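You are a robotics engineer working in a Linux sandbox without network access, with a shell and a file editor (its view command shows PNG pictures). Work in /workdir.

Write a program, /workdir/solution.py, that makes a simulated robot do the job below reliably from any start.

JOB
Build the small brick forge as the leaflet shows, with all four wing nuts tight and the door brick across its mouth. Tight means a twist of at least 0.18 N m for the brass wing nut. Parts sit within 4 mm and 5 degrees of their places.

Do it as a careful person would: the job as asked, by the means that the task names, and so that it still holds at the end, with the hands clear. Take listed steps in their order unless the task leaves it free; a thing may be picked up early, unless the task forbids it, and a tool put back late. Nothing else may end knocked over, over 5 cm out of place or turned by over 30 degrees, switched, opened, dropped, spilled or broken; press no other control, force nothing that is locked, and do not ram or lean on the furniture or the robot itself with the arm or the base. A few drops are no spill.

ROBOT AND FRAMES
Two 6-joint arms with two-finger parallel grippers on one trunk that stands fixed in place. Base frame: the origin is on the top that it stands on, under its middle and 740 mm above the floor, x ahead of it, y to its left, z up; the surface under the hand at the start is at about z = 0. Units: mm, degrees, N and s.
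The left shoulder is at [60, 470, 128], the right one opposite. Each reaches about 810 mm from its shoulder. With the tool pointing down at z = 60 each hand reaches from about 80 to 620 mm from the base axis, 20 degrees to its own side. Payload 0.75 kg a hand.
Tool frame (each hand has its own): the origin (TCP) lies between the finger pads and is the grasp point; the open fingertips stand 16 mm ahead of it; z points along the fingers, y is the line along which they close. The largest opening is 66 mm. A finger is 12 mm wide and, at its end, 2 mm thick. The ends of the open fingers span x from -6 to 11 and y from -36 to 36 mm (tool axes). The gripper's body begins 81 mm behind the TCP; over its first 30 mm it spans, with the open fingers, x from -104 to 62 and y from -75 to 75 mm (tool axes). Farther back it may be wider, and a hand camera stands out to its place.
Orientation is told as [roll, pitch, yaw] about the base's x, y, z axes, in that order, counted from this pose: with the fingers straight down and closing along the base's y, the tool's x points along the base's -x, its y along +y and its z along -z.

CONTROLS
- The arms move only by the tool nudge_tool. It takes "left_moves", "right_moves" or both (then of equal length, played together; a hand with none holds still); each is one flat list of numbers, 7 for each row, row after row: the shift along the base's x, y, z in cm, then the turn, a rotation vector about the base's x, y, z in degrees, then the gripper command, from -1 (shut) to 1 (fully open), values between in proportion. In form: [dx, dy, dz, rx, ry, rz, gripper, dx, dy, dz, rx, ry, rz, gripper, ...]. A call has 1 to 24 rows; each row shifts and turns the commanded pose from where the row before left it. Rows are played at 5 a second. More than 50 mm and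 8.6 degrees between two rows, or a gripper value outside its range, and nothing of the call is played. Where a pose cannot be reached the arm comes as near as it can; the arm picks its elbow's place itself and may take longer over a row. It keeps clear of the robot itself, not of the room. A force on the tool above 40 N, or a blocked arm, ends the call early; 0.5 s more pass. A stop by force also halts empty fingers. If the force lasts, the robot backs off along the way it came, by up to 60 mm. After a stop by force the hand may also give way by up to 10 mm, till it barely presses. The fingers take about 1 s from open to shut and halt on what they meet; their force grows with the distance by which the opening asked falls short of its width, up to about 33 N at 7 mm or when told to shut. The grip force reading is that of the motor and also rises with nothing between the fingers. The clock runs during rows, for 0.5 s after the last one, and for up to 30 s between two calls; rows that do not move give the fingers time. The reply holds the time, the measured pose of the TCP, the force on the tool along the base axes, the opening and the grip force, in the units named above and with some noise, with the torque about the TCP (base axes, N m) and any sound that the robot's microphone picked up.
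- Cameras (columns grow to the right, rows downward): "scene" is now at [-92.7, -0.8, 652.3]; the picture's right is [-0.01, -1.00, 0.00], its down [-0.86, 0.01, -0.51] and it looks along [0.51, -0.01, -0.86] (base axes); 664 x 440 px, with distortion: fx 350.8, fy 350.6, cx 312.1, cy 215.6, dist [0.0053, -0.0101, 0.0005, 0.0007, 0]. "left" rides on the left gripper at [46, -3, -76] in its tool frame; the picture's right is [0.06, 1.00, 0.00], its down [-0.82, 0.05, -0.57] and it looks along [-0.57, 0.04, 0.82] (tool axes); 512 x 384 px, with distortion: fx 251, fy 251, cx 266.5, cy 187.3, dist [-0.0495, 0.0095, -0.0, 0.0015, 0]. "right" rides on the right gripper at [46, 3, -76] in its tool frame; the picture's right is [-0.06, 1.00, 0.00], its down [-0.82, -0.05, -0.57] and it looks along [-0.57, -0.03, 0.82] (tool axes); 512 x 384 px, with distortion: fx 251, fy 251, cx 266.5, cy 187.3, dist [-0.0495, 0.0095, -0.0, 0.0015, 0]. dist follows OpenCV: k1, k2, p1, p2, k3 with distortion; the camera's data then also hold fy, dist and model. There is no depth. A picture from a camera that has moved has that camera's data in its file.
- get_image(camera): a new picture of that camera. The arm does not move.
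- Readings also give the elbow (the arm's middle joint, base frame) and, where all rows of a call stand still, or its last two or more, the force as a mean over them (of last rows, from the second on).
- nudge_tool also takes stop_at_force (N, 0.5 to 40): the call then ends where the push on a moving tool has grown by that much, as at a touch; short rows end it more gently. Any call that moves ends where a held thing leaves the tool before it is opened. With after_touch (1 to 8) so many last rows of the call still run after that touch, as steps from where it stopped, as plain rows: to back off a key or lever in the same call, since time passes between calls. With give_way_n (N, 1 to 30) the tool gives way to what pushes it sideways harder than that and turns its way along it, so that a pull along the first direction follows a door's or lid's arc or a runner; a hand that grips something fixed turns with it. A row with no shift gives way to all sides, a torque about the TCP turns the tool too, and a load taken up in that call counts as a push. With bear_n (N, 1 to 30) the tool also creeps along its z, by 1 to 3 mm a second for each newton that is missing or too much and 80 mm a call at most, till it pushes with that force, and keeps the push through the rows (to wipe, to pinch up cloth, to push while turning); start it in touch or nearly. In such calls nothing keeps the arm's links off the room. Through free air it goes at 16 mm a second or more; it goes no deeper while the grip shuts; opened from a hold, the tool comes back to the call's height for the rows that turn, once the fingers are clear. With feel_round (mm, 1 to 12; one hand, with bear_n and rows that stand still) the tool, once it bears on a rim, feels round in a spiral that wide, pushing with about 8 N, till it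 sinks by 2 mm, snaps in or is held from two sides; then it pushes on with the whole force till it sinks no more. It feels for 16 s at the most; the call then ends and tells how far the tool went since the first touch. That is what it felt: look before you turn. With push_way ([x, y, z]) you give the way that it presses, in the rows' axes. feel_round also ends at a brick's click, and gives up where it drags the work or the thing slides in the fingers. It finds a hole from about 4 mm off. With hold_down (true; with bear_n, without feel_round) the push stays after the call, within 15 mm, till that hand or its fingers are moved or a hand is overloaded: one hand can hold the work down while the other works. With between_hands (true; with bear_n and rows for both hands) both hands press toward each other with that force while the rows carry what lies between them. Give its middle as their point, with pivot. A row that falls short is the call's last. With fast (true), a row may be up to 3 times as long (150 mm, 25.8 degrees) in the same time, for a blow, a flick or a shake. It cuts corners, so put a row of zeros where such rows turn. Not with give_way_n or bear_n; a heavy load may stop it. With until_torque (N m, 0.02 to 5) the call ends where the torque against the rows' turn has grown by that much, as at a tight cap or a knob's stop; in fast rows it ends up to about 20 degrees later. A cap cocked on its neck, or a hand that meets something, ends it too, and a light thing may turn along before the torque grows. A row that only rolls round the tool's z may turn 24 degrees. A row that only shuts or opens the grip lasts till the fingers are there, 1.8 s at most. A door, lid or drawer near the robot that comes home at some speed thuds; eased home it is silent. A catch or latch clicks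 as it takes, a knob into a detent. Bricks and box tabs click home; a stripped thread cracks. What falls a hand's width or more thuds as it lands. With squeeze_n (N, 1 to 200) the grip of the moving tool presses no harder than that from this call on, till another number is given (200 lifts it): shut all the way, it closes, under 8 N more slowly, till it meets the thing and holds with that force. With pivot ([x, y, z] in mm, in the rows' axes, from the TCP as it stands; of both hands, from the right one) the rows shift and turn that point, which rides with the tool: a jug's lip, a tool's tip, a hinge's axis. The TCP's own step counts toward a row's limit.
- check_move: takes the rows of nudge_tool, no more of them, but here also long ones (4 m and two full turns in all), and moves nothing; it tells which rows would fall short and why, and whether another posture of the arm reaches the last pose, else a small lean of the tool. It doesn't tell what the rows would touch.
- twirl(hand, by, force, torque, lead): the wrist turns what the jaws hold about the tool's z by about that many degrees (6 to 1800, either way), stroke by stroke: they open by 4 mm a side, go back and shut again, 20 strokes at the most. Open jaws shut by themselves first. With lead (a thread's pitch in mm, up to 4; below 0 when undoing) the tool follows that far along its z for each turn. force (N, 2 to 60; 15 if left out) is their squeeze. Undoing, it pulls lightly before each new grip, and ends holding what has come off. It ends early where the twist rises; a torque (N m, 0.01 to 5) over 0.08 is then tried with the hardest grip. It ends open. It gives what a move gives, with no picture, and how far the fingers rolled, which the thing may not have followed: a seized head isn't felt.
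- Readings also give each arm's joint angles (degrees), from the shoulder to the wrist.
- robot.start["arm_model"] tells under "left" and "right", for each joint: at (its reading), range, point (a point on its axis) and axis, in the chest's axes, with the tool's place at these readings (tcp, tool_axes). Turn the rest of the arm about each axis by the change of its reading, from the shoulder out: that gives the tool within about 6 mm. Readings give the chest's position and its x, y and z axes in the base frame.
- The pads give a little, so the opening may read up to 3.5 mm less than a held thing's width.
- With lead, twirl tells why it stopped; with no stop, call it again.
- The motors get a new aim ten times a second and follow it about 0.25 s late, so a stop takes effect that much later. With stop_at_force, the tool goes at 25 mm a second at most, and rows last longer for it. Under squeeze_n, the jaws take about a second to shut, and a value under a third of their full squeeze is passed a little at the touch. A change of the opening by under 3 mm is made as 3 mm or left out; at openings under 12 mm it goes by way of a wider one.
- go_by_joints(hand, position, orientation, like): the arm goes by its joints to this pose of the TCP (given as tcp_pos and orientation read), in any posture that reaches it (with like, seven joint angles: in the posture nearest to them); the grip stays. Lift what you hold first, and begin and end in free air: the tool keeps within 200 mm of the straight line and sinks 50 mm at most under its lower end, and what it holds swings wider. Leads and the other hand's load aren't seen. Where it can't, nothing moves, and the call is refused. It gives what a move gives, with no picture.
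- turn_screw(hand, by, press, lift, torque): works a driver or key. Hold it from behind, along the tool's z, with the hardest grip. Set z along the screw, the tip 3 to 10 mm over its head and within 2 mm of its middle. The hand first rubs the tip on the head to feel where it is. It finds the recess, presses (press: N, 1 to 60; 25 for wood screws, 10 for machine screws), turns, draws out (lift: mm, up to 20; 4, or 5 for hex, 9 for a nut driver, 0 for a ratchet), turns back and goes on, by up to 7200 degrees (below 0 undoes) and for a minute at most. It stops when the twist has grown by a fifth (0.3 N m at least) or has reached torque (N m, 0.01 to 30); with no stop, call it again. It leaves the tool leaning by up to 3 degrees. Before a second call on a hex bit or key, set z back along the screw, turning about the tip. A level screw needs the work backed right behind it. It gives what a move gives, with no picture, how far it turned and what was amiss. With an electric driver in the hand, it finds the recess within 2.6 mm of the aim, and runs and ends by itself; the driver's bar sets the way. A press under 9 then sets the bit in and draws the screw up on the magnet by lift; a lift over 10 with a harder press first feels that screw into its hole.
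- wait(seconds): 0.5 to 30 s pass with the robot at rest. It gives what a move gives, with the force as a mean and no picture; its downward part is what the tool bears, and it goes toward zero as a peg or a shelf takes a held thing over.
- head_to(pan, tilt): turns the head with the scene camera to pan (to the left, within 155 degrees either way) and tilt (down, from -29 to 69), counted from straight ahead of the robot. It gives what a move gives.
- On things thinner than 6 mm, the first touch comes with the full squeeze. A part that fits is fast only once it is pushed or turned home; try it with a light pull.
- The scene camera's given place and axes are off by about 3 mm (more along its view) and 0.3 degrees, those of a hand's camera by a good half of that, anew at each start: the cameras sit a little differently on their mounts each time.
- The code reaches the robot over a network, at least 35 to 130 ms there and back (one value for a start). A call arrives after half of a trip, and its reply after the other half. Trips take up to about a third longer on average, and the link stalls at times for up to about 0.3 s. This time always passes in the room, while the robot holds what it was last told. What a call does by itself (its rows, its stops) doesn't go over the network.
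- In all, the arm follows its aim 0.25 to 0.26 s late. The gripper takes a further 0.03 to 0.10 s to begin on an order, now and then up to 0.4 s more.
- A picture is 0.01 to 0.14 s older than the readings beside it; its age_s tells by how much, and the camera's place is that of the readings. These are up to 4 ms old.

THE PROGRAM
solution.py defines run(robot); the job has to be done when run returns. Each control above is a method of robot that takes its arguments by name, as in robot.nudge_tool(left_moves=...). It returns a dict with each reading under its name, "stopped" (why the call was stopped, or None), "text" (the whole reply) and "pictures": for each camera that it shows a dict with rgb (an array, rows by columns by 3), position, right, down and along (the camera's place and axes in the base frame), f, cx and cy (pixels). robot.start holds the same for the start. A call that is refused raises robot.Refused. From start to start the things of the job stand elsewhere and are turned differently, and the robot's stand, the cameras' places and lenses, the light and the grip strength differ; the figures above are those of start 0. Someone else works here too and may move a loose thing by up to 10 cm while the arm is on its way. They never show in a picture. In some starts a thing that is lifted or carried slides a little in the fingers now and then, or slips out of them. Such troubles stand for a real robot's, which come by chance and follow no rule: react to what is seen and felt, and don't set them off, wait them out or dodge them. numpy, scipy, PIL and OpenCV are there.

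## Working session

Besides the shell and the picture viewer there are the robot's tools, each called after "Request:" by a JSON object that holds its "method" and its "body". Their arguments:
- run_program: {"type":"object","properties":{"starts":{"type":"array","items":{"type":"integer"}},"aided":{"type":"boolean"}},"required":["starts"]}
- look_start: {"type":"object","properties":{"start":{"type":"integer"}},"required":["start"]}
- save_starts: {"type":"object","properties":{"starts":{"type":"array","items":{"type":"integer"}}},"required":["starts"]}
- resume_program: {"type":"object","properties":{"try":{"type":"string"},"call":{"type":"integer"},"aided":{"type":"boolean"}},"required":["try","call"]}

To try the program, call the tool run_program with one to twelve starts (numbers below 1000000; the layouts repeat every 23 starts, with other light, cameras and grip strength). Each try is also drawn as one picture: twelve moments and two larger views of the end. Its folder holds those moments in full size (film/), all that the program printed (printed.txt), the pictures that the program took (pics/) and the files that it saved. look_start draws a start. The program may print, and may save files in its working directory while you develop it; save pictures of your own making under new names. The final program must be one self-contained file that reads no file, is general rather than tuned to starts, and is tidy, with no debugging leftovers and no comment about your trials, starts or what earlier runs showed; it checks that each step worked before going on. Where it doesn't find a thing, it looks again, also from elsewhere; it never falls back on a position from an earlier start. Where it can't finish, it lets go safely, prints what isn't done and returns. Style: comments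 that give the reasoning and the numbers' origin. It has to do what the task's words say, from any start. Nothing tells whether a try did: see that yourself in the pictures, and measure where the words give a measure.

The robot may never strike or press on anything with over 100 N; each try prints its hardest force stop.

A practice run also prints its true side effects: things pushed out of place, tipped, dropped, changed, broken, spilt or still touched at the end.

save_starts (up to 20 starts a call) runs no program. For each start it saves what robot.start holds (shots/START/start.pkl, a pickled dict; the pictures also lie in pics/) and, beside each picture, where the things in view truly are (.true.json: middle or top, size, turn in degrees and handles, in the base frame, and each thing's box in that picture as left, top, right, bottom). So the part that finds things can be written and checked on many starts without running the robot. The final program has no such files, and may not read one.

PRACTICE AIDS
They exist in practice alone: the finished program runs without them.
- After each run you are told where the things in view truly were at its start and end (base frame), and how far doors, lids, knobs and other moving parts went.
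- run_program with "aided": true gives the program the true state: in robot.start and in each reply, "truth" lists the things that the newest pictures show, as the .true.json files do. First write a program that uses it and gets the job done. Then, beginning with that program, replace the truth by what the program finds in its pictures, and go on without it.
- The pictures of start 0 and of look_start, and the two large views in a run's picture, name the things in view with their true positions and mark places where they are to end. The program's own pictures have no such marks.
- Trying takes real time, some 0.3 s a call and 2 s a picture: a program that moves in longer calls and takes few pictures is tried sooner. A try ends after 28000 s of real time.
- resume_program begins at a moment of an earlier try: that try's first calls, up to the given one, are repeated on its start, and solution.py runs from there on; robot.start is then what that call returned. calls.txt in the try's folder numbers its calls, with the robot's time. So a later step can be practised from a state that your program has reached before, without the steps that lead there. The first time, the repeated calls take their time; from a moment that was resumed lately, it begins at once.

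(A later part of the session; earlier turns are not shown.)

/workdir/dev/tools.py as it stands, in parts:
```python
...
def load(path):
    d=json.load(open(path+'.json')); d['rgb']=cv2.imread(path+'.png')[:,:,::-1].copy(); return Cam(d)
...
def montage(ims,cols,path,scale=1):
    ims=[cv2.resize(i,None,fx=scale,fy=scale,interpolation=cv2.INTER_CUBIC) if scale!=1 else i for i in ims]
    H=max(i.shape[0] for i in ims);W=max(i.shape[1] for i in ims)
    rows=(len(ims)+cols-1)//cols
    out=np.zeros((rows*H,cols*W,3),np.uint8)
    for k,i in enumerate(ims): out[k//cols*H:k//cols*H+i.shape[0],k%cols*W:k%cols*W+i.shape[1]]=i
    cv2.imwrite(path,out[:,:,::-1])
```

Request:
{"method": "run_program", "body": {"starts": [0,23,46,69], "aided": true}}

```text
start 0: the program ran to its end; ended at 76 s after 54 calls; force stops 0; side effects: none; picture: runs/006_start0/film.png
truly, at the start (base frame, mm): forge base middle [196.0, -31.0, 74.0], turned -88.0 degrees; wall brick middle [240.0, 113.0, 16.0], turned -97.0 degrees; wall brick middle [260.0, 190.0, 16.0], turned -88.0 degrees; wall brick middle [319.0, 255.0, 16.0], turned -85.0 degrees; wall brick middle [265.0, 444.0, 16.0], turned -4.0 degrees; short brick middle [526.0, 230.0, 16.0], turned -132.0 degrees; roof brick middle [180.0, -245.0, 16.0], turned -89.0 degrees; clamp strap middle [234.0, -445.0, 15.0], turned 32.0 degrees; short brick middle [391.0, -128.0, 16.0], turned 66.0 degrees; roof brick middle [320.0, -291.0, 16.0], turned -85.0 degrees; clamp strap middle [264.0, -493.0, 15.0], turned 32.0 degrees; burner brick middle [429.0, -271.0, 28.0], turned -82.0 degrees; gas burner middle [202.0, 317.0, 74.0], turned -74.0 degrees; door brick middle [359.0, 24.0, 37.0], turned -97.0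 degrees; brass wing nut middle [248.0, -334.0, 5.0], turned 109.0 degrees; brass wing nut middle [519.0, -554.0, 5.0], turned 168.0 degrees
truly, at the end (base frame, mm): forge base middle [196.0, -31.0, 74.0], turned -88.0 degrees; wall brick middle [240.0, 113.0, 16.0], turned -97.0 degrees; wall brick middle [260.0, 190.0, 16.0], turned -88.0 degrees; wall brick middle [319.0, 255.0, 16.0], turned -85.0 degrees; wall brick middle [265.0, 444.0, 16.0], turned -4.0 degrees; short brick middle [526.0, 230.0, 16.0], turned -132.0 degrees; roof brick middle [180.0, -245.0, 16.0], turned -89.0 degrees; clamp strap middle [234.0, -445.0, 15.0], turned 32.0 degrees; short brick middle [391.0, -128.0, 16.0], turned 66.0 degrees; roof brick middle [320.0, -291.0, 16.0], turned -85.0 degrees; clamp strap middle [264.0, -493.0, 15.0], turned 32.0 degrees; burner brick middle [429.0, -271.0, 28.0], turned -82.0 degrees; gas burner middle [202.0, 317.0, 74.0], turned -74.0 degrees; door brick middle [359.0, 24.0, 37.0], turned -97.0 degrees; brass wing nut middle [248.0, -334.0, 5.0], turned 109.0 degrees; brass wing nut middle [424.0, -411.0, 5.0], turned -110.0 degrees
g [-0.2  -0.58  0.18 -0.13 -0.46 -0.51] [-1.6, -3.8, -0.8] [-0.2, 0.18, -0.01] 45.7 1.44
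dq [-0.25 -0.25 -0.25 -0.25 -0.25 -0.25] lag [-0.17 -0.81  0.03 -0.12 -0.46 -0.47] [-3.2, -2.6, -3.0] [-0.22, 0.14, 0.04] 46.7 0.6
dq [-0.25 -0.25 -0.25 -0.25 -0.25 -0.25] lag [-0.3  -1.03  0.04  0.18 -0.55 -0.58] [-2.3, -2.7, -3.1] [-0.21, 0.12, 0.02] 47.6 0.63
dq [-0.25 -0.25 -0.25 -0.25 -0.25 -0.25] lag [-0.14 -1.21  0.28  0.06 -0.58 -0.33] [-0.6, 1.2, -2.4] [-0.19, 0.18, 0.02] 48.6 0.73
dq [-0.25 -0.25 -0.25 -0.25 -0.25 -0.25] lag [-0.31 -1.49  0.2   0.19 -0.62 -0.38] [-0.5, 0.2, -3.7] [-0.16, 0.21, -0.02] 49.5 0.71
dq [-0.25 -0.25 -0.25 -0.25 -0.25 -0.25] lag [-0.16 -1.6   0.2  -0.04 -0.54 -0.24] [2.1, 2.8, -2.7] [-0.16, 0.15, -0.03] 50.5 0.78
dq [-1. -1. -1. -1. -1. -1.] lag [-0.07 -1.75  0.48  0.   -0.7  -0.66] [-0.7, 0.0, -3.9] [0.05, 0.05, 0.0] 51.4 1.37
dq [-1. -1. -1. -1. -1. -1.] lag [-0.11 -1.78  0.48 -0.   -0.73 -0.32] [2.0, 3.8, -2.7] [-0.18, 0.18, -0.01] 52.4 0.61
dq [0.25 0.25 0.25 0.25 0.25 0.25] lag [ 0.15 -1.54  0.93  0.07 -0.43 -0.07] [6.9, 9.3, 3.4] [-0.12, 0.01, 0.01] 53.3 0.57
dq [0.25 0.25 0.25 0.25 0.25 0.25] lag [ 0.1  -1.37  1.3   0.29 -0.51 -0.13] [7.1, 9.9, 3.5] [0.05, -0.08, 0.0] 54.3 0.54
dq [0.25 0.25 0.25 0.25 0.25 0.25] lag [ 0.11 -0.98  0.99  0.14 -0.13 -0.08] [3.7, 5.7, 2.3] [0.14, -0.18, 0.01] 55.2 0.73
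dq [0.25 0.25 0.25 0.25 0.25 0.25] lag [ 0.04 -0.75  0.72  0.28 -0.04 -0.19] [5.3, 8.2, 4.0] [0.05, -0.14, 0.04] 56.2 0.81
dq [0.25 0.25 0.25 0.25 0.25 0.25] lag [ 0.02 -0.54  0.72  0.43 -0.06 -0.23] [4.9, 5.7, 3.3] [-0.02, -0.08, 0.02] 57.1 1.47
dq [0.25 0.25 0.25 0.25 0.25 0.25] lag [ 0.22 -0.3   0.76  0.02 -0.04 -0.11] [1.8, 2.8, 2.6] [0.17, -0.23, 0.01] 58.1 0.83
dq [0.25 0.25 0.25 0.25 0.25 0.25] lag [ 0.06 -0.08  0.43  0.19  0.04 -0.19] [2.8, 3.6, 3.2] [-0.03, -0.05, 0.01] 59.1 0.7
dq [0.25 0.25 0.25 0.25 0.25 0.25] lag [ 0.    0.06  0.35  0.31  0.04 -0.26] [-1.1, -1.8, 0.8] [0.11, -0.12, 0.0] 60.2 0.7
dq [0. 0. 0. 0. 0. 0.] lag [ 0.02 -0.02  0.39  0.14 -0.04 -0.17] [-0.1, 2.1, 2.4] [0.02, -0.08, -0.02] 62.0 1.45
dq [0. 0. 0. 0. 0. 0.] lag [ 0.01  0.04  0.26  0.14  0.03 -0.18] [0.3, 0.8, 2.3] [0.01, -0.12, 0.01] 63.7 2.22
dq [0. 0. 0. 0. 0. 0.] lag [-0.03 -0.01  0.29  0.19 -0.03 -0.21] [0.3, 0.6, 0.5] [0.02, -0.07, -0.02] 65.5 1.49
wait [ 0.   -0.07  0.16  0.08 -0.03 -0.19] 7.050351142883301
    53 get_image None ['taken']
pic 1.3152289390563965
    54 get_image None ['taken']
pic 1.2047386169433594
68.06245946884155 04:10:03

start 23: the program ran to its end; ended at 75 s after 54 calls; force stops 0; side effects: none; picture: runs/006_start23/film.png
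truly, at the start (base frame, mm): forge base middle [196.0, -31.0, 74.0], turned -88.0 degrees; wall brick middle [240.0, 113.0, 16.0], turned -97.0 degrees; wall brick middle [260.0, 189.0, 16.0], turned -88.0 degrees; wall brick middle [319.0, 255.0, 16.0], turned -85.0 degrees; wall brick middle [265.0, 444.0, 16.0], turned -4.0 degrees; short brick middle [526.0, 230.0, 16.0], turned -132.0 degrees; roof brick middle [180.0, -246.0, 16.0], turned -89.0 degrees; clamp strap middle [234.0, -445.0, 15.0], turned 32.0 degrees; short brick middle [391.0, -128.0, 16.0], turned 66.0 degrees; roof brick middle [320.0, -291.0, 16.0], turned -85.0 degrees; clamp strap middle [264.0, -493.0, 15.0], turned 32.0 degrees; burner brick middle [429.0, -271.0, 28.0], turned -82.0 degrees; gas burner middle [202.0, 317.0, 74.0], turned -74.0 degrees; door brick middle [359.0, 24.0, 37.0], turned -97.0 degrees; brass wing nut middle [248.0, -334.0, 5.0], turned 109.0 degrees; brass wing nut middle [519.0, -554.0, 5.0], turned 168.0 degrees
truly, at the end (base frame, mm): forge base middle [196.0, -31.0, 74.0], turned -88.0 degrees; wall brick middle [240.0, 113.0, 16.0], turned -97.0 degrees; wall brick middle [260.0, 189.0, 16.0], turned -88.0 degrees; wall brick middle [319.0, 255.0, 16.0], turned -85.0 degrees; wall brick middle [265.0, 444.0, 16.0], turned -4.0 degrees; short brick middle [526.0, 230.0, 16.0], turned -132.0 degrees; roof brick middle [180.0, -246.0, 16.0], turned -89.0 degrees; clamp strap middle [234.0, -445.0, 15.0], turned 32.0 degrees; short brick middle [391.0, -128.0, 16.0], turned 66.0 degrees; roof brick middle [320.0, -291.0, 16.0], turned -85.0 degrees; clamp strap middle [264.0, -493.0, 15.0], turned 32.0 degrees; burner brick middle [429.0, -271.0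, 28.0], turned -82.0 degrees; gas burner middle [202.0, 317.0, 74.0], turned -74.0 degrees; door brick middle [359.0, 24.0, 37.0], turned -97.0 degrees; brass wing nut middle [248.0, -334.0, 5.0], turned 109.0 degrees; brass wing nut middle [424.0, -411.0, 5.0], turned -110.0 degrees
] lag [-0.13 -0.99  0.63 -0.16 -0.65 -0.14] [-4.0, -5.8, -4.0] [-0.12, 0.16, 0.0] 45.0 1.49
dq [-0.25 -0.25 -0.25 -0.25 -0.25 -0.25] lag [-0.14 -1.26  0.83 -0.13 -0.82 -0.15] [-3.5, -5.7, -4.0] [0.03, 0.02, 0.0] 45.9 0.54
dq [-0.25 -0.25 -0.25 -0.25 -0.25 -0.25] lag [-0.17 -1.59  1.07  0.05 -0.63 -0.18] [5.1, 8.2, 1.8] [-0.19, 0.18, -0.03] 46.9 0.54
dq [-0.25 -0.25 -0.25 -0.25 -0.25 -0.25] lag [-0.15 -1.79  1.18  0.05 -0.92 -0.15] [2.8, 4.4, -0.3] [-0.25, 0.05, -0.01] 47.8 0.73
dq [-0.25 -0.25 -0.25 -0.25 -0.25 -0.25] lag [-0.32 -1.91  1.11  0.12 -1.03 -0.3 ] [-1.5, 0.2, -3.4] [-0.08, 0.14, -0.01] 48.8 0.85
dq [-0.25 -0.25 -0.25 -0.25 -0.25 -0.25] lag [-0.14 -1.95  1.07 -0.13 -0.76 -0.14] [2.2, 3.8, -2.0] [-0.05, 0.08, 0.01] 49.7 0.59
dq [-1. -1. -1. -1. -1. -1.] lag [ 0.01 -2.2   1.51 -0.03 -1.05 -0.08] [5.1, 7.0, 0.4] [-0.19, 0.18, 0.05] 50.7 1.2
dq [-1. -1. -1. -1. -1. -1.] lag [-0.13 -1.94  0.62 -0.01 -0.86 -0.15] [1.4, 1.1, -3.9] [-0.17, 0.17, -0.03] 51.7 0.67
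dq [0.25 0.25 0.25 0.25 0.25 0.25] lag [ 0.09 -1.6   0.83  0.07 -0.42  0.05] [3.5, 3.1, -1.6] [0.06, -0.14, 0.01] 52.6 0.59
dq [0.25 0.25 0.25 0.25 0.25 0.25] lag [ 0.12 -1.45  1.24  0.03 -0.32  0.06] [3.9, 6.0, 0.9] [0.11, -0.16, 0.02] 53.6 0.74
dq [0.25 0.25 0.25 0.25 0.25 0.25] lag [ 0.12 -1.17  1.43 -0.06 -0.42  0.01] [4.3, 6.5, 2.1] [0.19, -0.19, 0.02] 54.5 0.76
dq [0.25 0.25 0.25 0.25 0.25 0.25] lag [ 0.04 -0.92  1.21  0.11 -0.26 -0.2 ] [5.2, 6.4, 3.4] [0.09, -0.14, 0.01] 55.5 0.72
dq [0.25 0.25 0.25 0.25 0.25 0.25] lag [-0.04 -0.71  0.99  0.23 -0.19 -0.22] [4.6, 7.3, 2.4] [0.03, -0.13, 0.05] 56.4 1.19
dq [0.25 0.25 0.25 0.25 0.25 0.25] lag [ 0.06 -0.43  1.08  0.23 -0.35 -0.14] [-3.2, -4.5, -0.7] [0.16, -0.17, 0.03] 57.4 0.69
dq [0.25 0.25 0.25 0.25 0.25 0.25] lag [ 0.14 -0.24  1.29 -0.02 -0.33 -0.12] [-1.8, -3.7, -0.2] [0.19, -0.19, 0.01] 58.3 0.72
dq [0.25 0.25 0.25 0.25 0.25 0.25] lag [ 0.13 -0.25  1.49  0.17 -0.41 -0.05] [1.0, 1.0, 1.8] [0.21, -0.1, 0.02] 59.3 0.7
dq [0. 0. 0. 0. 0. 0.] lag [ 0.1  -0.24  1.38  0.23 -0.39 -0.08] [0.4, 0.3, 2.4] [0.17, -0.13, 0.05] 61.0 1.14
dq [0. 0. 0. 0. 0. 0.] lag [ 0.11 -0.31  1.44  0.15 -0.43 -0.07] [0.4, 1.1, 2.1] [0.19, -0.09, 0.03] 62.8 1.61
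dq [0. 0. 0. 0. 0. 0.] lag [ 0.08 -0.34  1.41  0.2  -0.46 -0.09] [1.1, 0.1, 2.1] [0.11, -0.07, 0.05] 64.5 1.48
wait [ 0.05 -0.47  1.24  0.2  -0.53 -0.13] 6.622175931930542
    53 get_image None ['taken']
pic 1.3141067028045654
    54 get_image None ['taken']
pic 0.8715107440948486
62.30230236053467 04:09:55

start 46: the program ran to its end; ended at 81 s after 54 calls; force stops 0; side effects: none; picture: runs/006_start46/film.png
truly, at the start (base frame, mm): forge base middle [196.0, -31.0, 74.0], turned -88.0 degrees; wall brick middle [240.0, 113.0, 16.0], turned -97.0 degrees; wall brick middle [260.0, 189.0, 16.0], turned -88.0 degrees; wall brick middle [319.0, 255.0, 16.0], turned -85.0 degrees; wall brick middle [265.0, 444.0, 16.0], turned -4.0 degrees; short brick middle [526.0, 230.0, 16.0], turned -132.0 degrees; roof brick middle [180.0, -246.0, 16.0], turned -89.0 degrees; clamp strap middle [234.0, -445.0, 15.0], turned 32.0 degrees; short brick middle [391.0, -128.0, 16.0], turned 66.0 degrees; roof brick middle [320.0, -291.0, 16.0], turned -85.0 degrees; clamp strap middle [264.0, -493.0, 15.0], turned 32.0 degrees; burner brick middle [429.0, -271.0, 28.0], turned -82.0 degrees; gas burner middle [202.0, 317.0, 74.0], turned -74.0 degrees; door brick middle [359.0, 24.0, 37.0], turned -97.0 degrees; brass wing nut middle [248.0, -334.0, 5.0], turned 109.0 degrees; brass wing nut middle [519.0, -554.0, 5.0], turned 168.0 degrees
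truly, at the end (base frame, mm): forge base middle [196.0, -31.0, 74.0], turned -88.0 degrees; wall brick middle [240.0, 113.0, 16.0], turned -97.0 degrees; wall brick middle [260.0, 189.0, 16.0], turned -88.0 degrees; wall brick middle [319.0, 255.0, 16.0], turned -85.0 degrees; wall brick middle [265.0, 444.0, 16.0], turned -4.0 degrees; short brick middle [526.0, 230.0, 16.0], turned -132.0 degrees; roof brick middle [180.0, -246.0, 16.0], turned -89.0 degrees; clamp strap middle [234.0, -445.0, 15.0], turned 32.0 degrees; short brick middle [391.0, -128.0, 16.0], turned 66.0 degrees; roof brick middle [320.0, -291.0, 16.0], turned -85.0 degrees; clamp strap middle [264.0, -493.0, 15.0], turned 32.0 degrees; burner brick middle [429.0, -271.0, 28.0], turned -82.0 degrees; gas burner middle [202.0, 317.0, 74.0], turned -74.0 degrees; door brick middle [359.0, 24.0, 37.0], turned -97.0 degrees; brass wing nut middle [248.0, -334.0, 5.0], turned 109.0 degrees; brass wing nut middle [424.0, -411.0, 5.0], turned -110.0 degrees
.59 -0.05  0.27 -0.33] [-1.9, -2.6, -2.2] [-0.09, 0.11, -0.01] 48.5 1.32
dq [-0.25 -0.25 -0.25 -0.25 -0.25 -0.25] lag [-0.09 -0.52 -0.47  0.04  0.08 -0.29] [-0.5, 0.0, -2.0] [-0.19, 0.18, -0.04] 49.6 0.7
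dq [-0.25 -0.25 -0.25 -0.25 -0.25 -0.25] lag [-0.21 -0.81 -0.38  0.21  0.38 -0.4 ] [4.5, 8.3, 0.3] [-0.16, 0.22, -0.01] 50.6 0.65
dq [-0.25 -0.25 -0.25 -0.25 -0.25 -0.25] lag [-0.14 -0.95 -0.48  0.03  0.14 -0.44] [0.4, 2.1, -2.9] [-0.2, 0.18, -0.01] 51.6 0.74
dq [-0.25 -0.25 -0.25 -0.25 -0.25 -0.25] lag [-0.16 -1.12 -0.44  0.09  0.17 -0.34] [-0.8, -1.8, -4.4] [0.18, -0.02, -0.02] 52.7 0.76
dq [-0.25 -0.25 -0.25 -0.25 -0.25 -0.25] lag [-0.24 -1.4  -0.14  0.15 -0.15 -0.41] [0.0, -0.7, -4.7] [0.12, 0.04, 0.0] 53.7 1.34
dq [-1. -1. -1. -1. -1. -1.] lag [-0.08 -1.25 -0.43 -0.    0.07 -0.78] [0.0, 1.1, -4.3] [-0.07, 0.13, -0.03] 54.8 0.93
dq [-1. -1. -1. -1. -1. -1.] lag [-0.03 -1.53  0.04  0.03 -0.41 -0.54] [-0.5, 1.5, -4.0] [-0.1, 0.17, 0.0] 55.8 0.88
dq [0.25 0.25 0.25 0.25 0.25 0.25] lag [ 0.19 -1.23  0.28  0.17 -0.04 -0.34] [-0.4, -0.7, -4.2] [0.16, -0.22, 0.03] 56.8 0.89
dq [0.25 0.25 0.25 0.25 0.25 0.25] lag [ 0.23 -0.92  0.49  0.16  0.23 -0.32] [4.7, 6.9, 1.4] [0.11, -0.17, 0.01] 57.9 0.59
dq [0.25 0.25 0.25 0.25 0.25 0.25] lag [ 0.11 -0.64  0.02  0.35  0.38 -0.28] [1.4, -0.5, -1.1] [0.18, -0.18, -0.04] 58.9 1.31
dq [0.25 0.25 0.25 0.25 0.25 0.25] lag [ 0.18 -0.4   0.36  0.19  0.28 -0.25] [0.7, 2.1, -0.5] [0.15, -0.15, 0.02] 60.0 0.88
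dq [0.25 0.25 0.25 0.25 0.25 0.25] lag [ 0.08 -0.19  0.62  0.32  0.21 -0.37] [3.1, 4.3, 4.0] [-0.02, -0.08, 0.0] 61.0 0.83
dq [0.25 0.25 0.25 0.25 0.25 0.25] lag [ 0.1  -0.03  0.5   0.33  0.03 -0.4 ] [-3.1, -5.8, -1.3] [0.17, -0.19, 0.01] 62.1 0.77
dq [0.25 0.25 0.25 0.25 0.25 0.25] lag [ 0.08  0.11  0.23  0.39  0.3  -0.35] [0.7, 1.3, 2.2] [-0.03, -0.13, -0.03] 63.1 0.86
dq [0.25 0.25 0.25 0.25 0.25 0.25] lag [ 0.16  0.11  0.38  0.25  0.04 -0.31] [-2.1, -3.2, -1.1] [0.14, -0.18, 0.0] 64.1 1.38
dq [0. 0. 0. 0. 0. 0.] lag [ 0.15  0.13  0.29  0.25  0.11 -0.32] [-2.5, -4.5, -0.4] [0.13, -0.17, -0.02] 66.0 1.02
dq [0. 0. 0. 0. 0. 0.] lag [ 0.12  0.07  0.34  0.31  0.03 -0.35] [-3.0, -3.4, -0.1] [0.13, -0.14, 0.01] 67.8 1.46
dq [0. 0. 0. 0. 0. 0.] lag [ 0.11  0.09  0.27  0.31  0.08 -0.36] [-2.1, -3.7, 0.2] [0.11, -0.16, 0.03] 69.7 1.31
wait [ 0.12 -0.04  0.31  0.19 -0.03 -0.26] 7.523722171783447
    53 get_image None ['taken']
pic 1.4508023262023926
    54 get_image None ['taken']
pic 0.9426884651184082
65.81470894813538 04:10:02

start 69: the program ran to its end; ended at 79 s after 54 calls; force stops 0; side effects: none; picture: runs/006_start69/film.png
truly, at the start (base frame, mm): forge base middle [196.0, -31.0, 74.0], turned -88.0 degrees; wall brick middle [240.0, 113.0, 16.0], turned -97.0 degrees; wall brick middle [260.0, 189.0, 16.0], turned -88.0 degrees; wall brick middle [319.0, 255.0, 16.0], turned -85.0 degrees; wall brick middle [265.0, 444.0, 16.0], turned -4.0 degrees; short brick middle [526.0, 230.0, 16.0], turned -132.0 degrees; roof brick middle [180.0, -246.0, 16.0], turned -89.0 degrees; clamp strap middle [234.0, -445.0, 15.0], turned 32.0 degrees; short brick middle [391.0, -128.0, 16.0], turned 66.0 degrees; roof brick middle [320.0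, -291.0, 16.0], turned -85.0 degrees; clamp strap middle [264.0, -493.0, 15.0], turned 32.0 degrees; burner brick middle [429.0, -271.0, 28.0], turned -82.0 degrees; gas burner middle [202.0, 317.0, 74.0], turned -74.0 degrees; door brick middle [359.0, 24.0, 37.0], turned -97.0 degrees; brass wing nut middle [248.0, -334.0, 5.0], turned 109.0 degrees; brass wing nut middle [519.0, -554.0, 5.0], turned 168.0 degrees
truly, at the end (base frame, mm): forge base middle [196.0, -31.0, 74.0], turned -88.0 degrees; wall brick middle [240.0, 113.0, 16.0], turned -97.0 degrees; wall brick middle [260.0, 189.0, 16.0], turned -88.0 degrees; wall brick middle [319.0, 255.0, 16.0], turned -85.0 degrees; wall brick middle [265.0, 444.0, 16.0], turned -4.0 degrees; short brick middle [526.0, 230.0, 16.0], turned -132.0 degrees; roof brick middle [180.0, -246.0, 16.0], turned -89.0 degrees; clamp strap middle [234.0, -445.0, 15.0], turned 32.0 degrees; short brick middle [391.0, -128.0, 16.0], turned 66.0 degrees; roof brick middle [320.0, -291.0, 16.0], turned -85.0 degrees; clamp strap middle [264.0, -493.0, 15.0], turned 32.0 degrees; burner brick middle [429.0, -271.0, 28.0], turned -82.0 degrees; gas burner middle [202.0, 317.0, 74.0], turned -74.0 degrees; door brick middle [359.0, 24.0, 37.0], turned -97.0 degrees; brass wing nut middle [248.0, -334.0, 5.0], turned 109.0 degrees; brass wing nut middle [424.0, -411.0, 5.0], turned -110.0 degrees
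 [-0.26 -0.78  0.9  -0.1  -1.   -0.27] [-2.9, -4.6, -1.3] [-0.1, 0.12, 0.0] 47.8 1.41
dq [-0.25 -0.25 -0.25 -0.25 -0.25 -0.25] lag [-0.14 -1.06  0.78  0.05 -0.63 -0.14] [3.0, 4.9, 1.0] [-0.21, 0.13, -0.01] 48.8 0.83
dq [-0.25 -0.25 -0.25 -0.25 -0.25 -0.25] lag [-0.22 -1.29  0.68 -0.04 -0.73 -0.22] [-3.7, -3.7, -3.6] [0.14, -0.05, 0.0] 49.9 0.72
dq [-0.25 -0.25 -0.25 -0.25 -0.25 -0.25] lag [-0.35 -1.53  0.85  0.31 -1.04 -0.32] [-2.4, -2.5, -4.1] [0.08, 0.03, -0.01] 50.9 0.65
dq [-0.25 -0.25 -0.25 -0.25 -0.25 -0.25] lag [-0.29 -1.74  0.68  0.25 -0.93 -0.25] [0.0, -0.3, -4.3] [-0.13, 0.01, 0.0] 51.9 0.81
dq [-0.25 -0.25 -0.25 -0.25 -0.25 -0.25] lag [-0.24 -1.86  0.61  0.08 -0.86 -0.21] [0.4, 0.2, -3.1] [-0.12, 0.14, 0.0] 52.9 1.43
dq [-1. -1. -1. -1. -1. -1.] lag [-0.2  -1.97  0.9   0.17 -1.15 -0.68] [-0.3, -0.2, -4.4] [0.03, 0.1, -0.07] 53.9 0.8
dq [-1. -1. -1. -1. -1. -1.] lag [-0.12 -1.82  0.9   0.02 -0.62 -0.51] [5.8, 8.3, 1.2] [-0.12, 0.15, -0.02] 55.0 0.76
dq [0.25 0.25 0.25 0.25 0.25 0.25] lag [ 0.06 -1.55  1.17  0.26 -0.41 -0.13] [4.2, 6.1, -0.5] [0.13, -0.15, 0.01] 56.0 0.75
dq [0.25 0.25 0.25 0.25 0.25 0.25] lag [ 0.07 -1.31  1.43  0.4  -0.51 -0.14] [6.3, 9.4, 4.8] [-0.06, -0.01, -0.01] 57.0 0.55
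dq [0.25 0.25 0.25 0.25 0.25 0.25] lag [ 0.11 -1.09  1.23  0.28 -0.28 -0.17] [6.7, 8.3, 4.4] [-0.01, -0.13, 0.0] 58.0 1.33
dq [0.25 0.25 0.25 0.25 0.25 0.25] lag [-0.04 -0.76  1.2   0.39 -0.33 -0.35] [1.4, 2.4, 0.9] [0.15, -0.14, 0.01] 59.0 0.77
dq [0.25 0.25 0.25 0.25 0.25 0.25] lag [ 0.13 -0.55  1.29  0.12 -0.35 -0.25] [3.6, 4.0, 3.0] [0.15, -0.21, 0.04] 60.1 0.75
dq [0.25 0.25 0.25 0.25 0.25 0.25] lag [-0.04 -0.21  1.05  0.18 -0.31 -0.05] [0.2, 0.4, 1.7] [0.17, -0.18, 0.0] 61.1 0.76
dq [0.25 0.25 0.25 0.25 0.25 0.25] lag [ 0.11 -0.17  1.23  0.11 -0.37 -0.05] [0.2, -0.7, 1.4] [0.11, -0.12, 0.03] 62.1 0.72
dq [0.25 0.25 0.25 0.25 0.25 0.25] lag [-0.01 -0.43  1.34  0.25 -0.74 -0.08] [-0.1, -0.5, 1.3] [-0.08, -0.05, 0.0] 63.1 1.27
dq [0. 0. 0. 0. 0. 0.] lag [ 0.02 -0.45  1.3   0.17 -0.74 -0.07] [-0.7, -0.8, 1.5] [-0.1, -0.01, 0.02] 64.9 1.68
dq [0. 0. 0. 0. 0. 0.] lag [-0.01 -0.47  1.28  0.17 -0.69 -0.09] [-0.2, 0.0, 0.5] [-0.08, -0.02, 0.01] 66.8 1.12
dq [0. 0. 0. 0. 0. 0.] lag [-0.04 -0.53  1.31  0.22 -0.75 -0.11] [0.2, -0.3, 1.6] [-0.08, -0.02, 0.01] 68.6 1.09
wait [-0.05 -0.55  1.1   0.19 -0.66 -0.13] 8.393655776977539
    53 get_image None ['taken']
pic 1.3860752582550049
    54 get_image None ['taken']
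pic 1.1289653778076172
67.53147888183594 04:10:03
```

```bash
cd /workdir; ls runs; for d in $(ls -d runs/*|tail -4); do head -1 $d/printed.txt; tail -1 $d/printed.txt; done; cat runs/*_start23/printed.txt
```

```text
002_start1
004_start0
005_start0
006_start0
006_start23
006_start46
006_start69
/workdir/runs/006_start0 2 04:08:55
68.06245946884155 04:10:03
/workdir/runs/006_start23 2 04:08:53
62.30230236053467 04:09:55
/workdir/runs/006_start46 2 04:08:56
65.81470894813538 04:10:02
/workdir/runs/006_start69 2 04:08:56
67.53147888183594 04:10:03
/workdir/runs/006_start23 2 04:08:53
1 left [250 400 300] -> [250.4, 399.2, 304.9] [-0.4, -0.5, -0.1] F [5.5, -1.7, 4.1] w 66.0 [20.2, -27.8, 0.0, 101.6, 0.2, 105.6, 20.1]
2 right [ 300 -200  260] -> [301.9, -194.9, 259.6] [-0.2, 0.0, -0.1] F [6.4, 7.7, 3.4] w 66.0 [48.7, 1.8, 0.0, 81.9, -0.1, 96.5, 48.8]
3 right [ 300 -200  260] -> [299.5, -200.6, 260.5] [-0.3, 0.1, 0.0] F [5.8, 7.1, 4.5] w 66.0 [48.4, 0.7, 0.0, 83.0, -0.1, 96.6, 48.4]
dq [2. 2. 2. 2. 2. 2.] lag [ 0.64  1.41 -0.45 -0.13  0.74  0.81] [0.8, 1.1, 2.7] [0.1, -0.16, 0.01] 6.0 0.9
dq [-0.25 -0.25 -0.25 -0.25 -0.25 -0.25] lag [ 0.34  1.11 -0.75 -0.33  0.37  0.53] [2.3, 2.8, 3.0] [-0.16, 0.21, 0.02] 7.0 1.63
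dq [-0.25 -0.25 -0.25 -0.25 -0.25 -0.25] lag [ 0.34  0.81 -0.91 -0.49 -0.01  0.54] [-1.4, -2.1, -2.4] [-0.08, 0.18, -0.02] 7.9 0.74
dq [-0.25 -0.25 -0.25 -0.25 -0.25 -0.25] lag [ 0.29  0.62 -1.24 -0.28  0.15  0.42] [-2.1, -1.4, -3.3] [-0.15, 0.21, -0.02] 8.8 0.69
dq [-0.25 -0.25 -0.25 -0.25 -0.25 -0.25] lag [ 0.22  0.38 -1.41 -0.26  0.29  0.37] [0.6, -0.5, -3.7] [-0.15, 0.25, 0.0] 9.8 0.79
dq [-0.25 -0.25 -0.25 -0.25 -0.25 -0.25] lag [ 0.17  0.23 -1.34 -0.24  0.23  0.32] [0.8, 0.7, -4.9] [0.11, 0.01, -0.02] 10.8 0.77
dq [-0.25 -0.25 -0.25 -0.25 -0.25 -0.25] lag [ 0.3   0.42 -1.34 -0.13  0.12  0.56] [0.5, 1.2, -2.7] [-0.14, 0.2, -0.01] 11.7 0.71
dq [-0.25 -0.25 -0.25 -0.25 -0.25 -0.25] lag [ 0.19  0.32 -1.16 -0.19  0.13  0.45] [1.3, 2.4, -1.2] [-0.11, 0.08, 0.0] 12.7 1.34
dq [-0.25 -0.25 -0.25 -0.25 -0.25 -0.25] lag [ 0.37  0.3  -1.33 -0.25  0.12  0.65] [-0.6, 0.9, -4.0] [-0.11, 0.16, -0.02] 13.6 0.66
dq [-1. -1. -1. -1. -1. -1.] lag [ 0.46  0.31 -1.25 -0.63  0.05  0.32] [-1.4, -0.4, -3.6] [-0.06, 0.14, 0.04] 14.6 0.85
dq [-1. -1. -1. -1. -1. -1.] lag [ 0.18  0.36 -1.41 -0.31  0.12  0.27] [-0.2, 0.2, -3.4] [-0.14, 0.24, -0.01] 15.5 0.91
dq [0.25 0.25 0.25 0.25 0.25 0.25] lag [ 0.45  0.59 -1.1  -0.2   0.32  0.53] [2.5, 2.1, 0.7] [-0.15, 0.09, 0.01] 16.5 0.59
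dq [0.25 0.25 0.25 0.25 0.25 0.25] lag [ 0.65  0.84 -0.81 -0.08  0.53  0.62] [4.0, 4.0, 2.8] [0.0, -0.1, 0.03] 17.4 0.75
dq [0.25 0.25 0.25 0.25 0.25 0.25] lag [ 0.56  1.16 -0.69 -0.02  0.62  0.49] [2.9, 3.3, 4.1] [-0.02, -0.08, -0.04] 18.4 1.55
dq [0.25 0.25 0.25 0.25 0.25 0.25] lag [ 0.68  1.33 -0.66 -0.21  0.34  0.54] [-1.5, -3.1, -1.3] [0.15, -0.15, 0.05] 19.3 0.71
dq [0.25 0.25 0.25 0.25 0.25 0.25] lag [ 0.78  1.26 -0.5  -0.27  0.44  0.79] [1.7, 1.8, 3.3] [0.06, -0.14, -0.03] 20.3 0.57
dq [0.25 0.25 0.25 0.25 0.25 0.25] lag [ 0.7   1.54 -0.8  -0.31  0.66  0.65] [2.3, 0.4, 4.4] [0.01, -0.11, 0.02] 21.2 0.84
dq [0.25 0.25 0.25 0.25 0.25 0.25] lag [ 0.7   1.63 -0.75 -0.21  0.71  0.63] [3.0, 1.0, 2.9] [-0.01, -0.09, 0.01] 22.2 0.89
dq [0.25 0.25 0.25 0.25 0.25 0.25] lag [ 0.58  1.59 -0.7  -0.21  0.68  0.87] [1.0, 2.1, 3.6] [0.17, -0.18, -0.01] 23.1 0.84
dq [0. 0. 0. 0. 0. 0.] lag [ 0.58  1.47 -0.71 -0.29  0.6   0.86] [-0.4, -0.3, 0.8] [0.12, -0.24, 0.01] 24.9 1.83
dq [0. 0. 0. 0. 0. 0.] lag [ 0.54  1.45 -0.75 -0.22  0.58  0.82] [0.5, -0.8, 0.3] [0.1, -0.19, 0.01] 26.6 1.44
dq [0. 0. 0. 0. 0. 0.] lag [ 0.57  1.43 -0.84 -0.3   0.62  0.84] [-0.9, -0.3, 1.0] [0.1, -0.17, 0.01] 28.4 1.29
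wait [ 0.57  1.32 -0.84 -0.31  0.45  0.83] 6.05147647857666
    27 get_image None ['taken']
pic 1.3311073780059814
    28 get_image None ['taken']
pic 0.8941671848297119
29 right [330 -60 200] -> [328.7, -62.6, 195.8] [-0.4, 0.1, -0.1] F [-7.3, -12.0, -5.8] w 66.0 [56.6, 27.3, 0.0, 57.2, -0.1, 95.8, 56.7]
dq [2. 2. 2. 2. 2. 2.] lag [ 0.04 -0.29  1.38  0.14 -0.32  0.21] [0.4, 1.9, 3.2] [0.02, -0.09, 0.0] 42.1 0.72
dq [-0.25 -0.25 -0.25 -0.25 -0.25 -0.25] lag [-0.19 -0.57  1.13  0.01 -0.57 -0.21] [0.6, 1.4, 2.6] [-0.22, 0.12, 0.02] 43.1 0.69
dq [-0.25 -0.25 -0.25 -0.25 -0.25 -0.25] lag [ 0.02 -0.74  0.74 -0.16 -0.64  0.01] [-3.0, -3.8, -1.6] [-0.21, 0.11, 0.01] 44.0 0.73
dq [-0.25 -0.25 -0.25 -0.25 -0.25 -0.25] lag [-0.13 -0.99  0.63 -0.16 -0.65 -0.14] [-4.0, -5.8, -4.0] [-0.12, 0.16, 0.0] 45.0 1.49
dq [-0.25 -0.25 -0.25 -0.25 -0.25 -0.25] lag [-0.14 -1.26  0.83 -0.13 -0.82 -0.15] [-3.5, -5.7, -4.0] [0.03, 0.02, 0.0] 45.9 0.54
dq [-0.25 -0.25 -0.25 -0.25 -0.25 -0.25] lag [-0.17 -1.59  1.07  0.05 -0.63 -0.18] [5.1, 8.2, 1.8] [-0.19, 0.18, -0.03] 46.9 0.54
dq [-0.25 -0.25 -0.25 -0.25 -0.25 -0.25] lag [-0.15 -1.79  1.18  0.05 -0.92 -0.15] [2.8, 4.4, -0.3] [-0.25, 0.05, -0.01] 47.8 0.73
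dq [-0.25 -0.25 -0.25 -0.25 -0.25 -0.25] lag [-0.32 -1.91  1.11  0.12 -1.03 -0.3 ] [-1.5, 0.2, -3.4] [-0.08, 0.14, -0.01] 48.8 0.85
dq [-0.25 -0.25 -0.25 -0.25 -0.25 -0.25] lag [-0.14 -1.95  1.07 -0.13 -0.76 -0.14] [2.2, 3.8, -2.0] [-0.05, 0.08, 0.01] 49.7 0.59
dq [-1. -1. -1. -1. -1. -1.] lag [ 0.01 -2.2   1.51 -0.03 -1.05 -0.08] [5.1, 7.0, 0.4] [-0.19, 0.18, 0.05] 50.7 1.2
dq [-1. -1. -1. -1. -1. -1.] lag [-0.13 -1.94  0.62 -0.01 -0.86 -0.15] [1.4, 1.1, -3.9] [-0.17, 0.17, -0.03] 51.7 0.67
dq [0.25 0.25 0.25 0.25 0.25 0.25] lag [ 0.09 -1.6   0.83  0.07 -0.42  0.05] [3.5, 3.1, -1.6] [0.06, -0.14, 0.01] 52.6 0.59
dq [0.25 0.25 0.25 0.25 0.25 0.25] lag [ 0.12 -1.45  1.24  0.03 -0.32  0.06] [3.9, 6.0, 0.9] [0.11, -0.16, 0.02] 53.6 0.74
dq [0.25 0.25 0.25 0.25 0.25 0.25] lag [ 0.12 -1.17  1.43 -0.06 -0.42  0.01] [4.3, 6.5, 2.1] [0.19, -0.19, 0.02] 54.5 0.76
dq [0.25 0.25 0.25 0.25 0.25 0.25] lag [ 0.04 -0.92  1.21  0.11 -0.26 -0.2 ] [5.2, 6.4, 3.4] [0.09, -0.14, 0.01] 55.5 0.72
dq [0.25 0.25 0.25 0.25 0.25 0.25] lag [-0.04 -0.71  0.99  0.23 -0.19 -0.22] [4.6, 7.3, 2.4] [0.03, -0.13, 0.05] 56.4 1.19
dq [0.25 0.25 0.25 0.25 0.25 0.25] lag [ 0.06 -0.43  1.08  0.23 -0.35 -0.14] [-3.2, -4.5, -0.7] [0.16, -0.17, 0.03] 57.4 0.69
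dq [0.25 0.25 0.25 0.25 0.25 0.25] lag [ 0.14 -0.24  1.29 -0.02 -0.33 -0.12] [-1.8, -3.7, -0.2] [0.19, -0.19, 0.01] 58.3 0.72
dq [0.25 0.25 0.25 0.25 0.25 0.25] lag [ 0.13 -0.25  1.49  0.17 -0.41 -0.05] [1.0, 1.0, 1.8] [0.21, -0.1, 0.02] 59.3 0.7
dq [0. 0. 0. 0. 0. 0.] lag [ 0.1  -0.24  1.38  0.23 -0.39 -0.08] [0.4, 0.3, 2.4] [0.17, -0.13, 0.05] 61.0 1.14
dq [0. 0. 0. 0. 0. 0.] lag [ 0.11 -0.31  1.44  0.15 -0.43 -0.07] [0.4, 1.1, 2.1] [0.19, -0.09, 0.03] 62.8 1.61
dq [0. 0. 0. 0. 0. 0.] lag [ 0.08 -0.34  1.41  0.2  -0.46 -0.09] [1.1, 0.1, 2.1] [0.11, -0.07, 0.05] 64.5 1.48
wait [ 0.05 -0.47  1.24  0.2  -0.53 -0.13] 6.622175931930542
    53 get_image None ['taken']
pic 1.3141067028045654
    54 get_image None ['taken']
pic 0.8715107440948486
62.30230236053467 04:09:55
```

```bash
cd /workdir/src; cat > 10_geometry.py <<'E'
# ---------------------------------------------------------------------------
# Geometry. A pose is a 4x4 matrix; a twist is [shift (mm), rotation vector (rad)].
# ---------------------------------------------------------------------------

X, Y, Z = np.eye(3)
DEG = math.pi / 180


def rot(vec):
    return cv2.Rodrigues(np.asarray(vec, float))[0]


def rotvec(R):
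    return Rotation.from_matrix(R).as_rotvec()


def pose(p=(0, 0, 0), R=None):
    T = np.eye(4)
    T[:3, 3] = p
    if R is not None:
        T[:3, :3] = R
    return T


def turn(axis, degrees):
    return pose(R=rot(np.asarray(axis, float) * degrees * DEG))


def flat(x, y, z, yaw):
    """The pose of a level thing at (x, y, z), turned by yaw degrees."""
    return pose((x, y, z)) @ turn(Z, yaw)


def inv(T):
    return pose(-T[:3, :3].T @ T[:3, 3], T[:3, :3].T)


def move(T, P):
    return np.asarray(P, float) @ T[:3, :3].T + T[:3, 3]


def twisted(T, twist):
    """T shifted, and turned about its own origin, in the axes of its parent frame."""
    return pose(T[:3, 3] + twist[:3], rot(twist[3:]) @ T[:3, :3])


def twist_between(A, B):
    return np.r_[B[:3, 3] - A[:3, 3], rotvec(B[:3, :3] @ A[:3, :3].T)]


def gap(A, B):
    """The distance (mm) and the angle (degrees) between two poses."""
    t = twist_between(A, B)
    return norm(t[:3]), norm(t[3:]) / DEG


def yaw_of(T):
    return math.atan2(T[1, 0], T[0, 0]) / DEG


def tilt_of(T):
    return math.acos(min(1.0, max(-1.0, T[2, 2]))) / DEG


def unit(v):
    return v / np.maximum(norm(v, axis=-1, keepdims=True), 1e-12)


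def skew(v):
    return np.array([[0, -v[2], v[1]], [v[2], 0, -v[0]], [-v[1], v[0], 0]])


class Solid:
    """A convex body between two polygons with the same number of corners."""

    def __init__(self, lower, upper, step=5.0):
        lower, upper = np.asarray(lower, float), np.asarray(upper, float)
        n = len(lower)
        self.corners = np.vstack([lower, upper])
        self.middle = self.corners.mean(0)
        self.radius = norm(self.corners - self.middle, axis=1).max()
        after = np.roll(np.arange(n), -1)
        sides = np.cross(lower[after] - lower, upper - lower)
        caps = [np.cross(c[1] - c[0], c[2] - c[1]) for c in (lower, upper)]
        normals = unit(np.vstack([sides, caps]))
        on_face = np.vstack([lower, lower[:1], upper[:1]])
        self.normals = normals * np.sign(((on_face - self.middle) * normals).sum(1))[:, None]
        self.offsets = (self.normals * on_face).sum(1)
        # Points along the edges, each with its direction and the normals of the two faces.
        self.edges = []
        for i in range(n):
            for a, b, other in ((lower[i], lower[after[i]], n), (upper[i], upper[after[i]], n + 1),
                                (lower[i], upper[i], (i - 1) % n)):
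                count = max(1, round(norm(b - a) / step))
                for s in (np.arange(count) + 0.5) / count:
                    self.edges.append([a + s * (b - a), unit(b - a), self.normals[i], self.normals[other]])

    def distance(self, P):
        """A lower bound on the distance of points from the body; below 0 inside it."""
        return (P @ self.normals.T - self.offsets).max(-1)

    def hides(self, eye, P, slack):
        """Which of the points lie more than slack behind where their line of sight enters the body."""
        ray = P - eye
        length = norm(ray, axis=1)
        along = ray @ self.normals.T / length[:, None]
        room = self.offsets - 0.05 - self.normals @ eye
        reach = room / np.where(np.abs(along) < 1e-9, 1e-9, along)
        enter = np.where(along < 0, reach, 0).max(1)
        leave = np.where(along >= 0, reach, np.inf).min(1)
        return (enter < leave) & (enter < length - slack)


def box(xs, ys, zs, step=5.0):
    ring = [(xs[0], ys[0]), (xs[1], ys[0]), (xs[1], ys[1]), (xs[0], ys[1])]
    return Solid([(*c, zs[0]) for c in ring], [(*c, zs[1]) for c in ring], step)


def block(length, width, height):
    return box((-length / 2, length / 2), (-width / 2, width / 2), (-height / 2, height / 2))


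def cone(x, y, zs, radii, step=5.0, sides=16):
    angles = np.arange(sides) * 2 * math.pi / sides
    # The polygon is widened to the mean width of the circle that it stands for.
    wide = math.pi / sides / math.sin(math.pi / sides)
    rings = [np.c_[x + wide * r * np.cos(angles), y + wide * r * np.sin(angles), np.full(sides, z)]
             for z, r in zip(zs, radii)]
    return Solid(*rings, step)


class Shape:
    """Convex solids and the rims of holes (x, y, z, radius, side): what a camera sees of a thing."""

    def __init__(self, solids, holes=()):
        self.solids = solids
        rows = [edge for solid in solids for edge in solid.edges]
        self.rim = np.zeros(len(rows), bool)
        for x, y, z, radius, side in holes:
            for a in np.arange(16) * math.pi / 8:
                out = np.array([math.cos(a), math.sin(a), 0])
                rows.append([np.array([x, y, z]) + radius * out, np.cross(Z, out), side * Z, side * Z])
        self.rim = np.r_[self.rim, np.ones(len(rows) - len(self.rim), bool)]
        self.points, self.tangents, self.face_a, self.face_b = np.array(rows).transpose(1, 0, 2)
        # Faces less than 30 degrees apart stand for a round surface: it shows only as an outline.
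        self.round = ((self.face_a * self.face_b).sum(1) > math.cos(30 * DEG)) & ~self.rim
        self.corners = np.vstack([s.corners for s in solids])
        self.low, self.high = self.corners.min(0), self.corners.max(0)
        self.radius = norm(self.corners, axis=1).max()

    def facing(self, eye):
        """The edge points turned towards an eye, and which of them lie on the outline."""
        sight = unit(eye - self.points)
        a, b = (sight * self.face_a).sum(1), (sight * self.face_b).sum(1)
        outline = (a > 0) != (b > 0)
        return np.where(self.round, outline, np.maximum(a, b) > 0.03), outline | self.rim

    def distance(self, P):
        return np.min([s.distance(P) for s in self.solids], axis=0)
E
cat > 00_head.py <<'E'
import itertools
import math

import cv2
import numpy as np
from numpy.linalg import norm
from scipy.spatial.transform import Rotation

E
cd ../dev; python3 -c "
from tools import *
L=pickle.load(open('../runs/005_start0/log.pkl','rb'))
g=lambda i:list(L[i][2]['pictures'].values())[0]['rgb']
def br(im,k=1.3): return np.clip(255*(im/255.)**0.6*k,0,255).astype(np.uint8)
montage([br(g(29)[80:340,130:440],1.0),br(g(27)[80:340,130:440],1.0)],2,'../tmp/a.png',3)
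montage([br(g(i)[150:384,180:380],1.6) for i in (71,74,78)],3,'../tmp/b.png',3.2)
"
```

```text
(no output)
```

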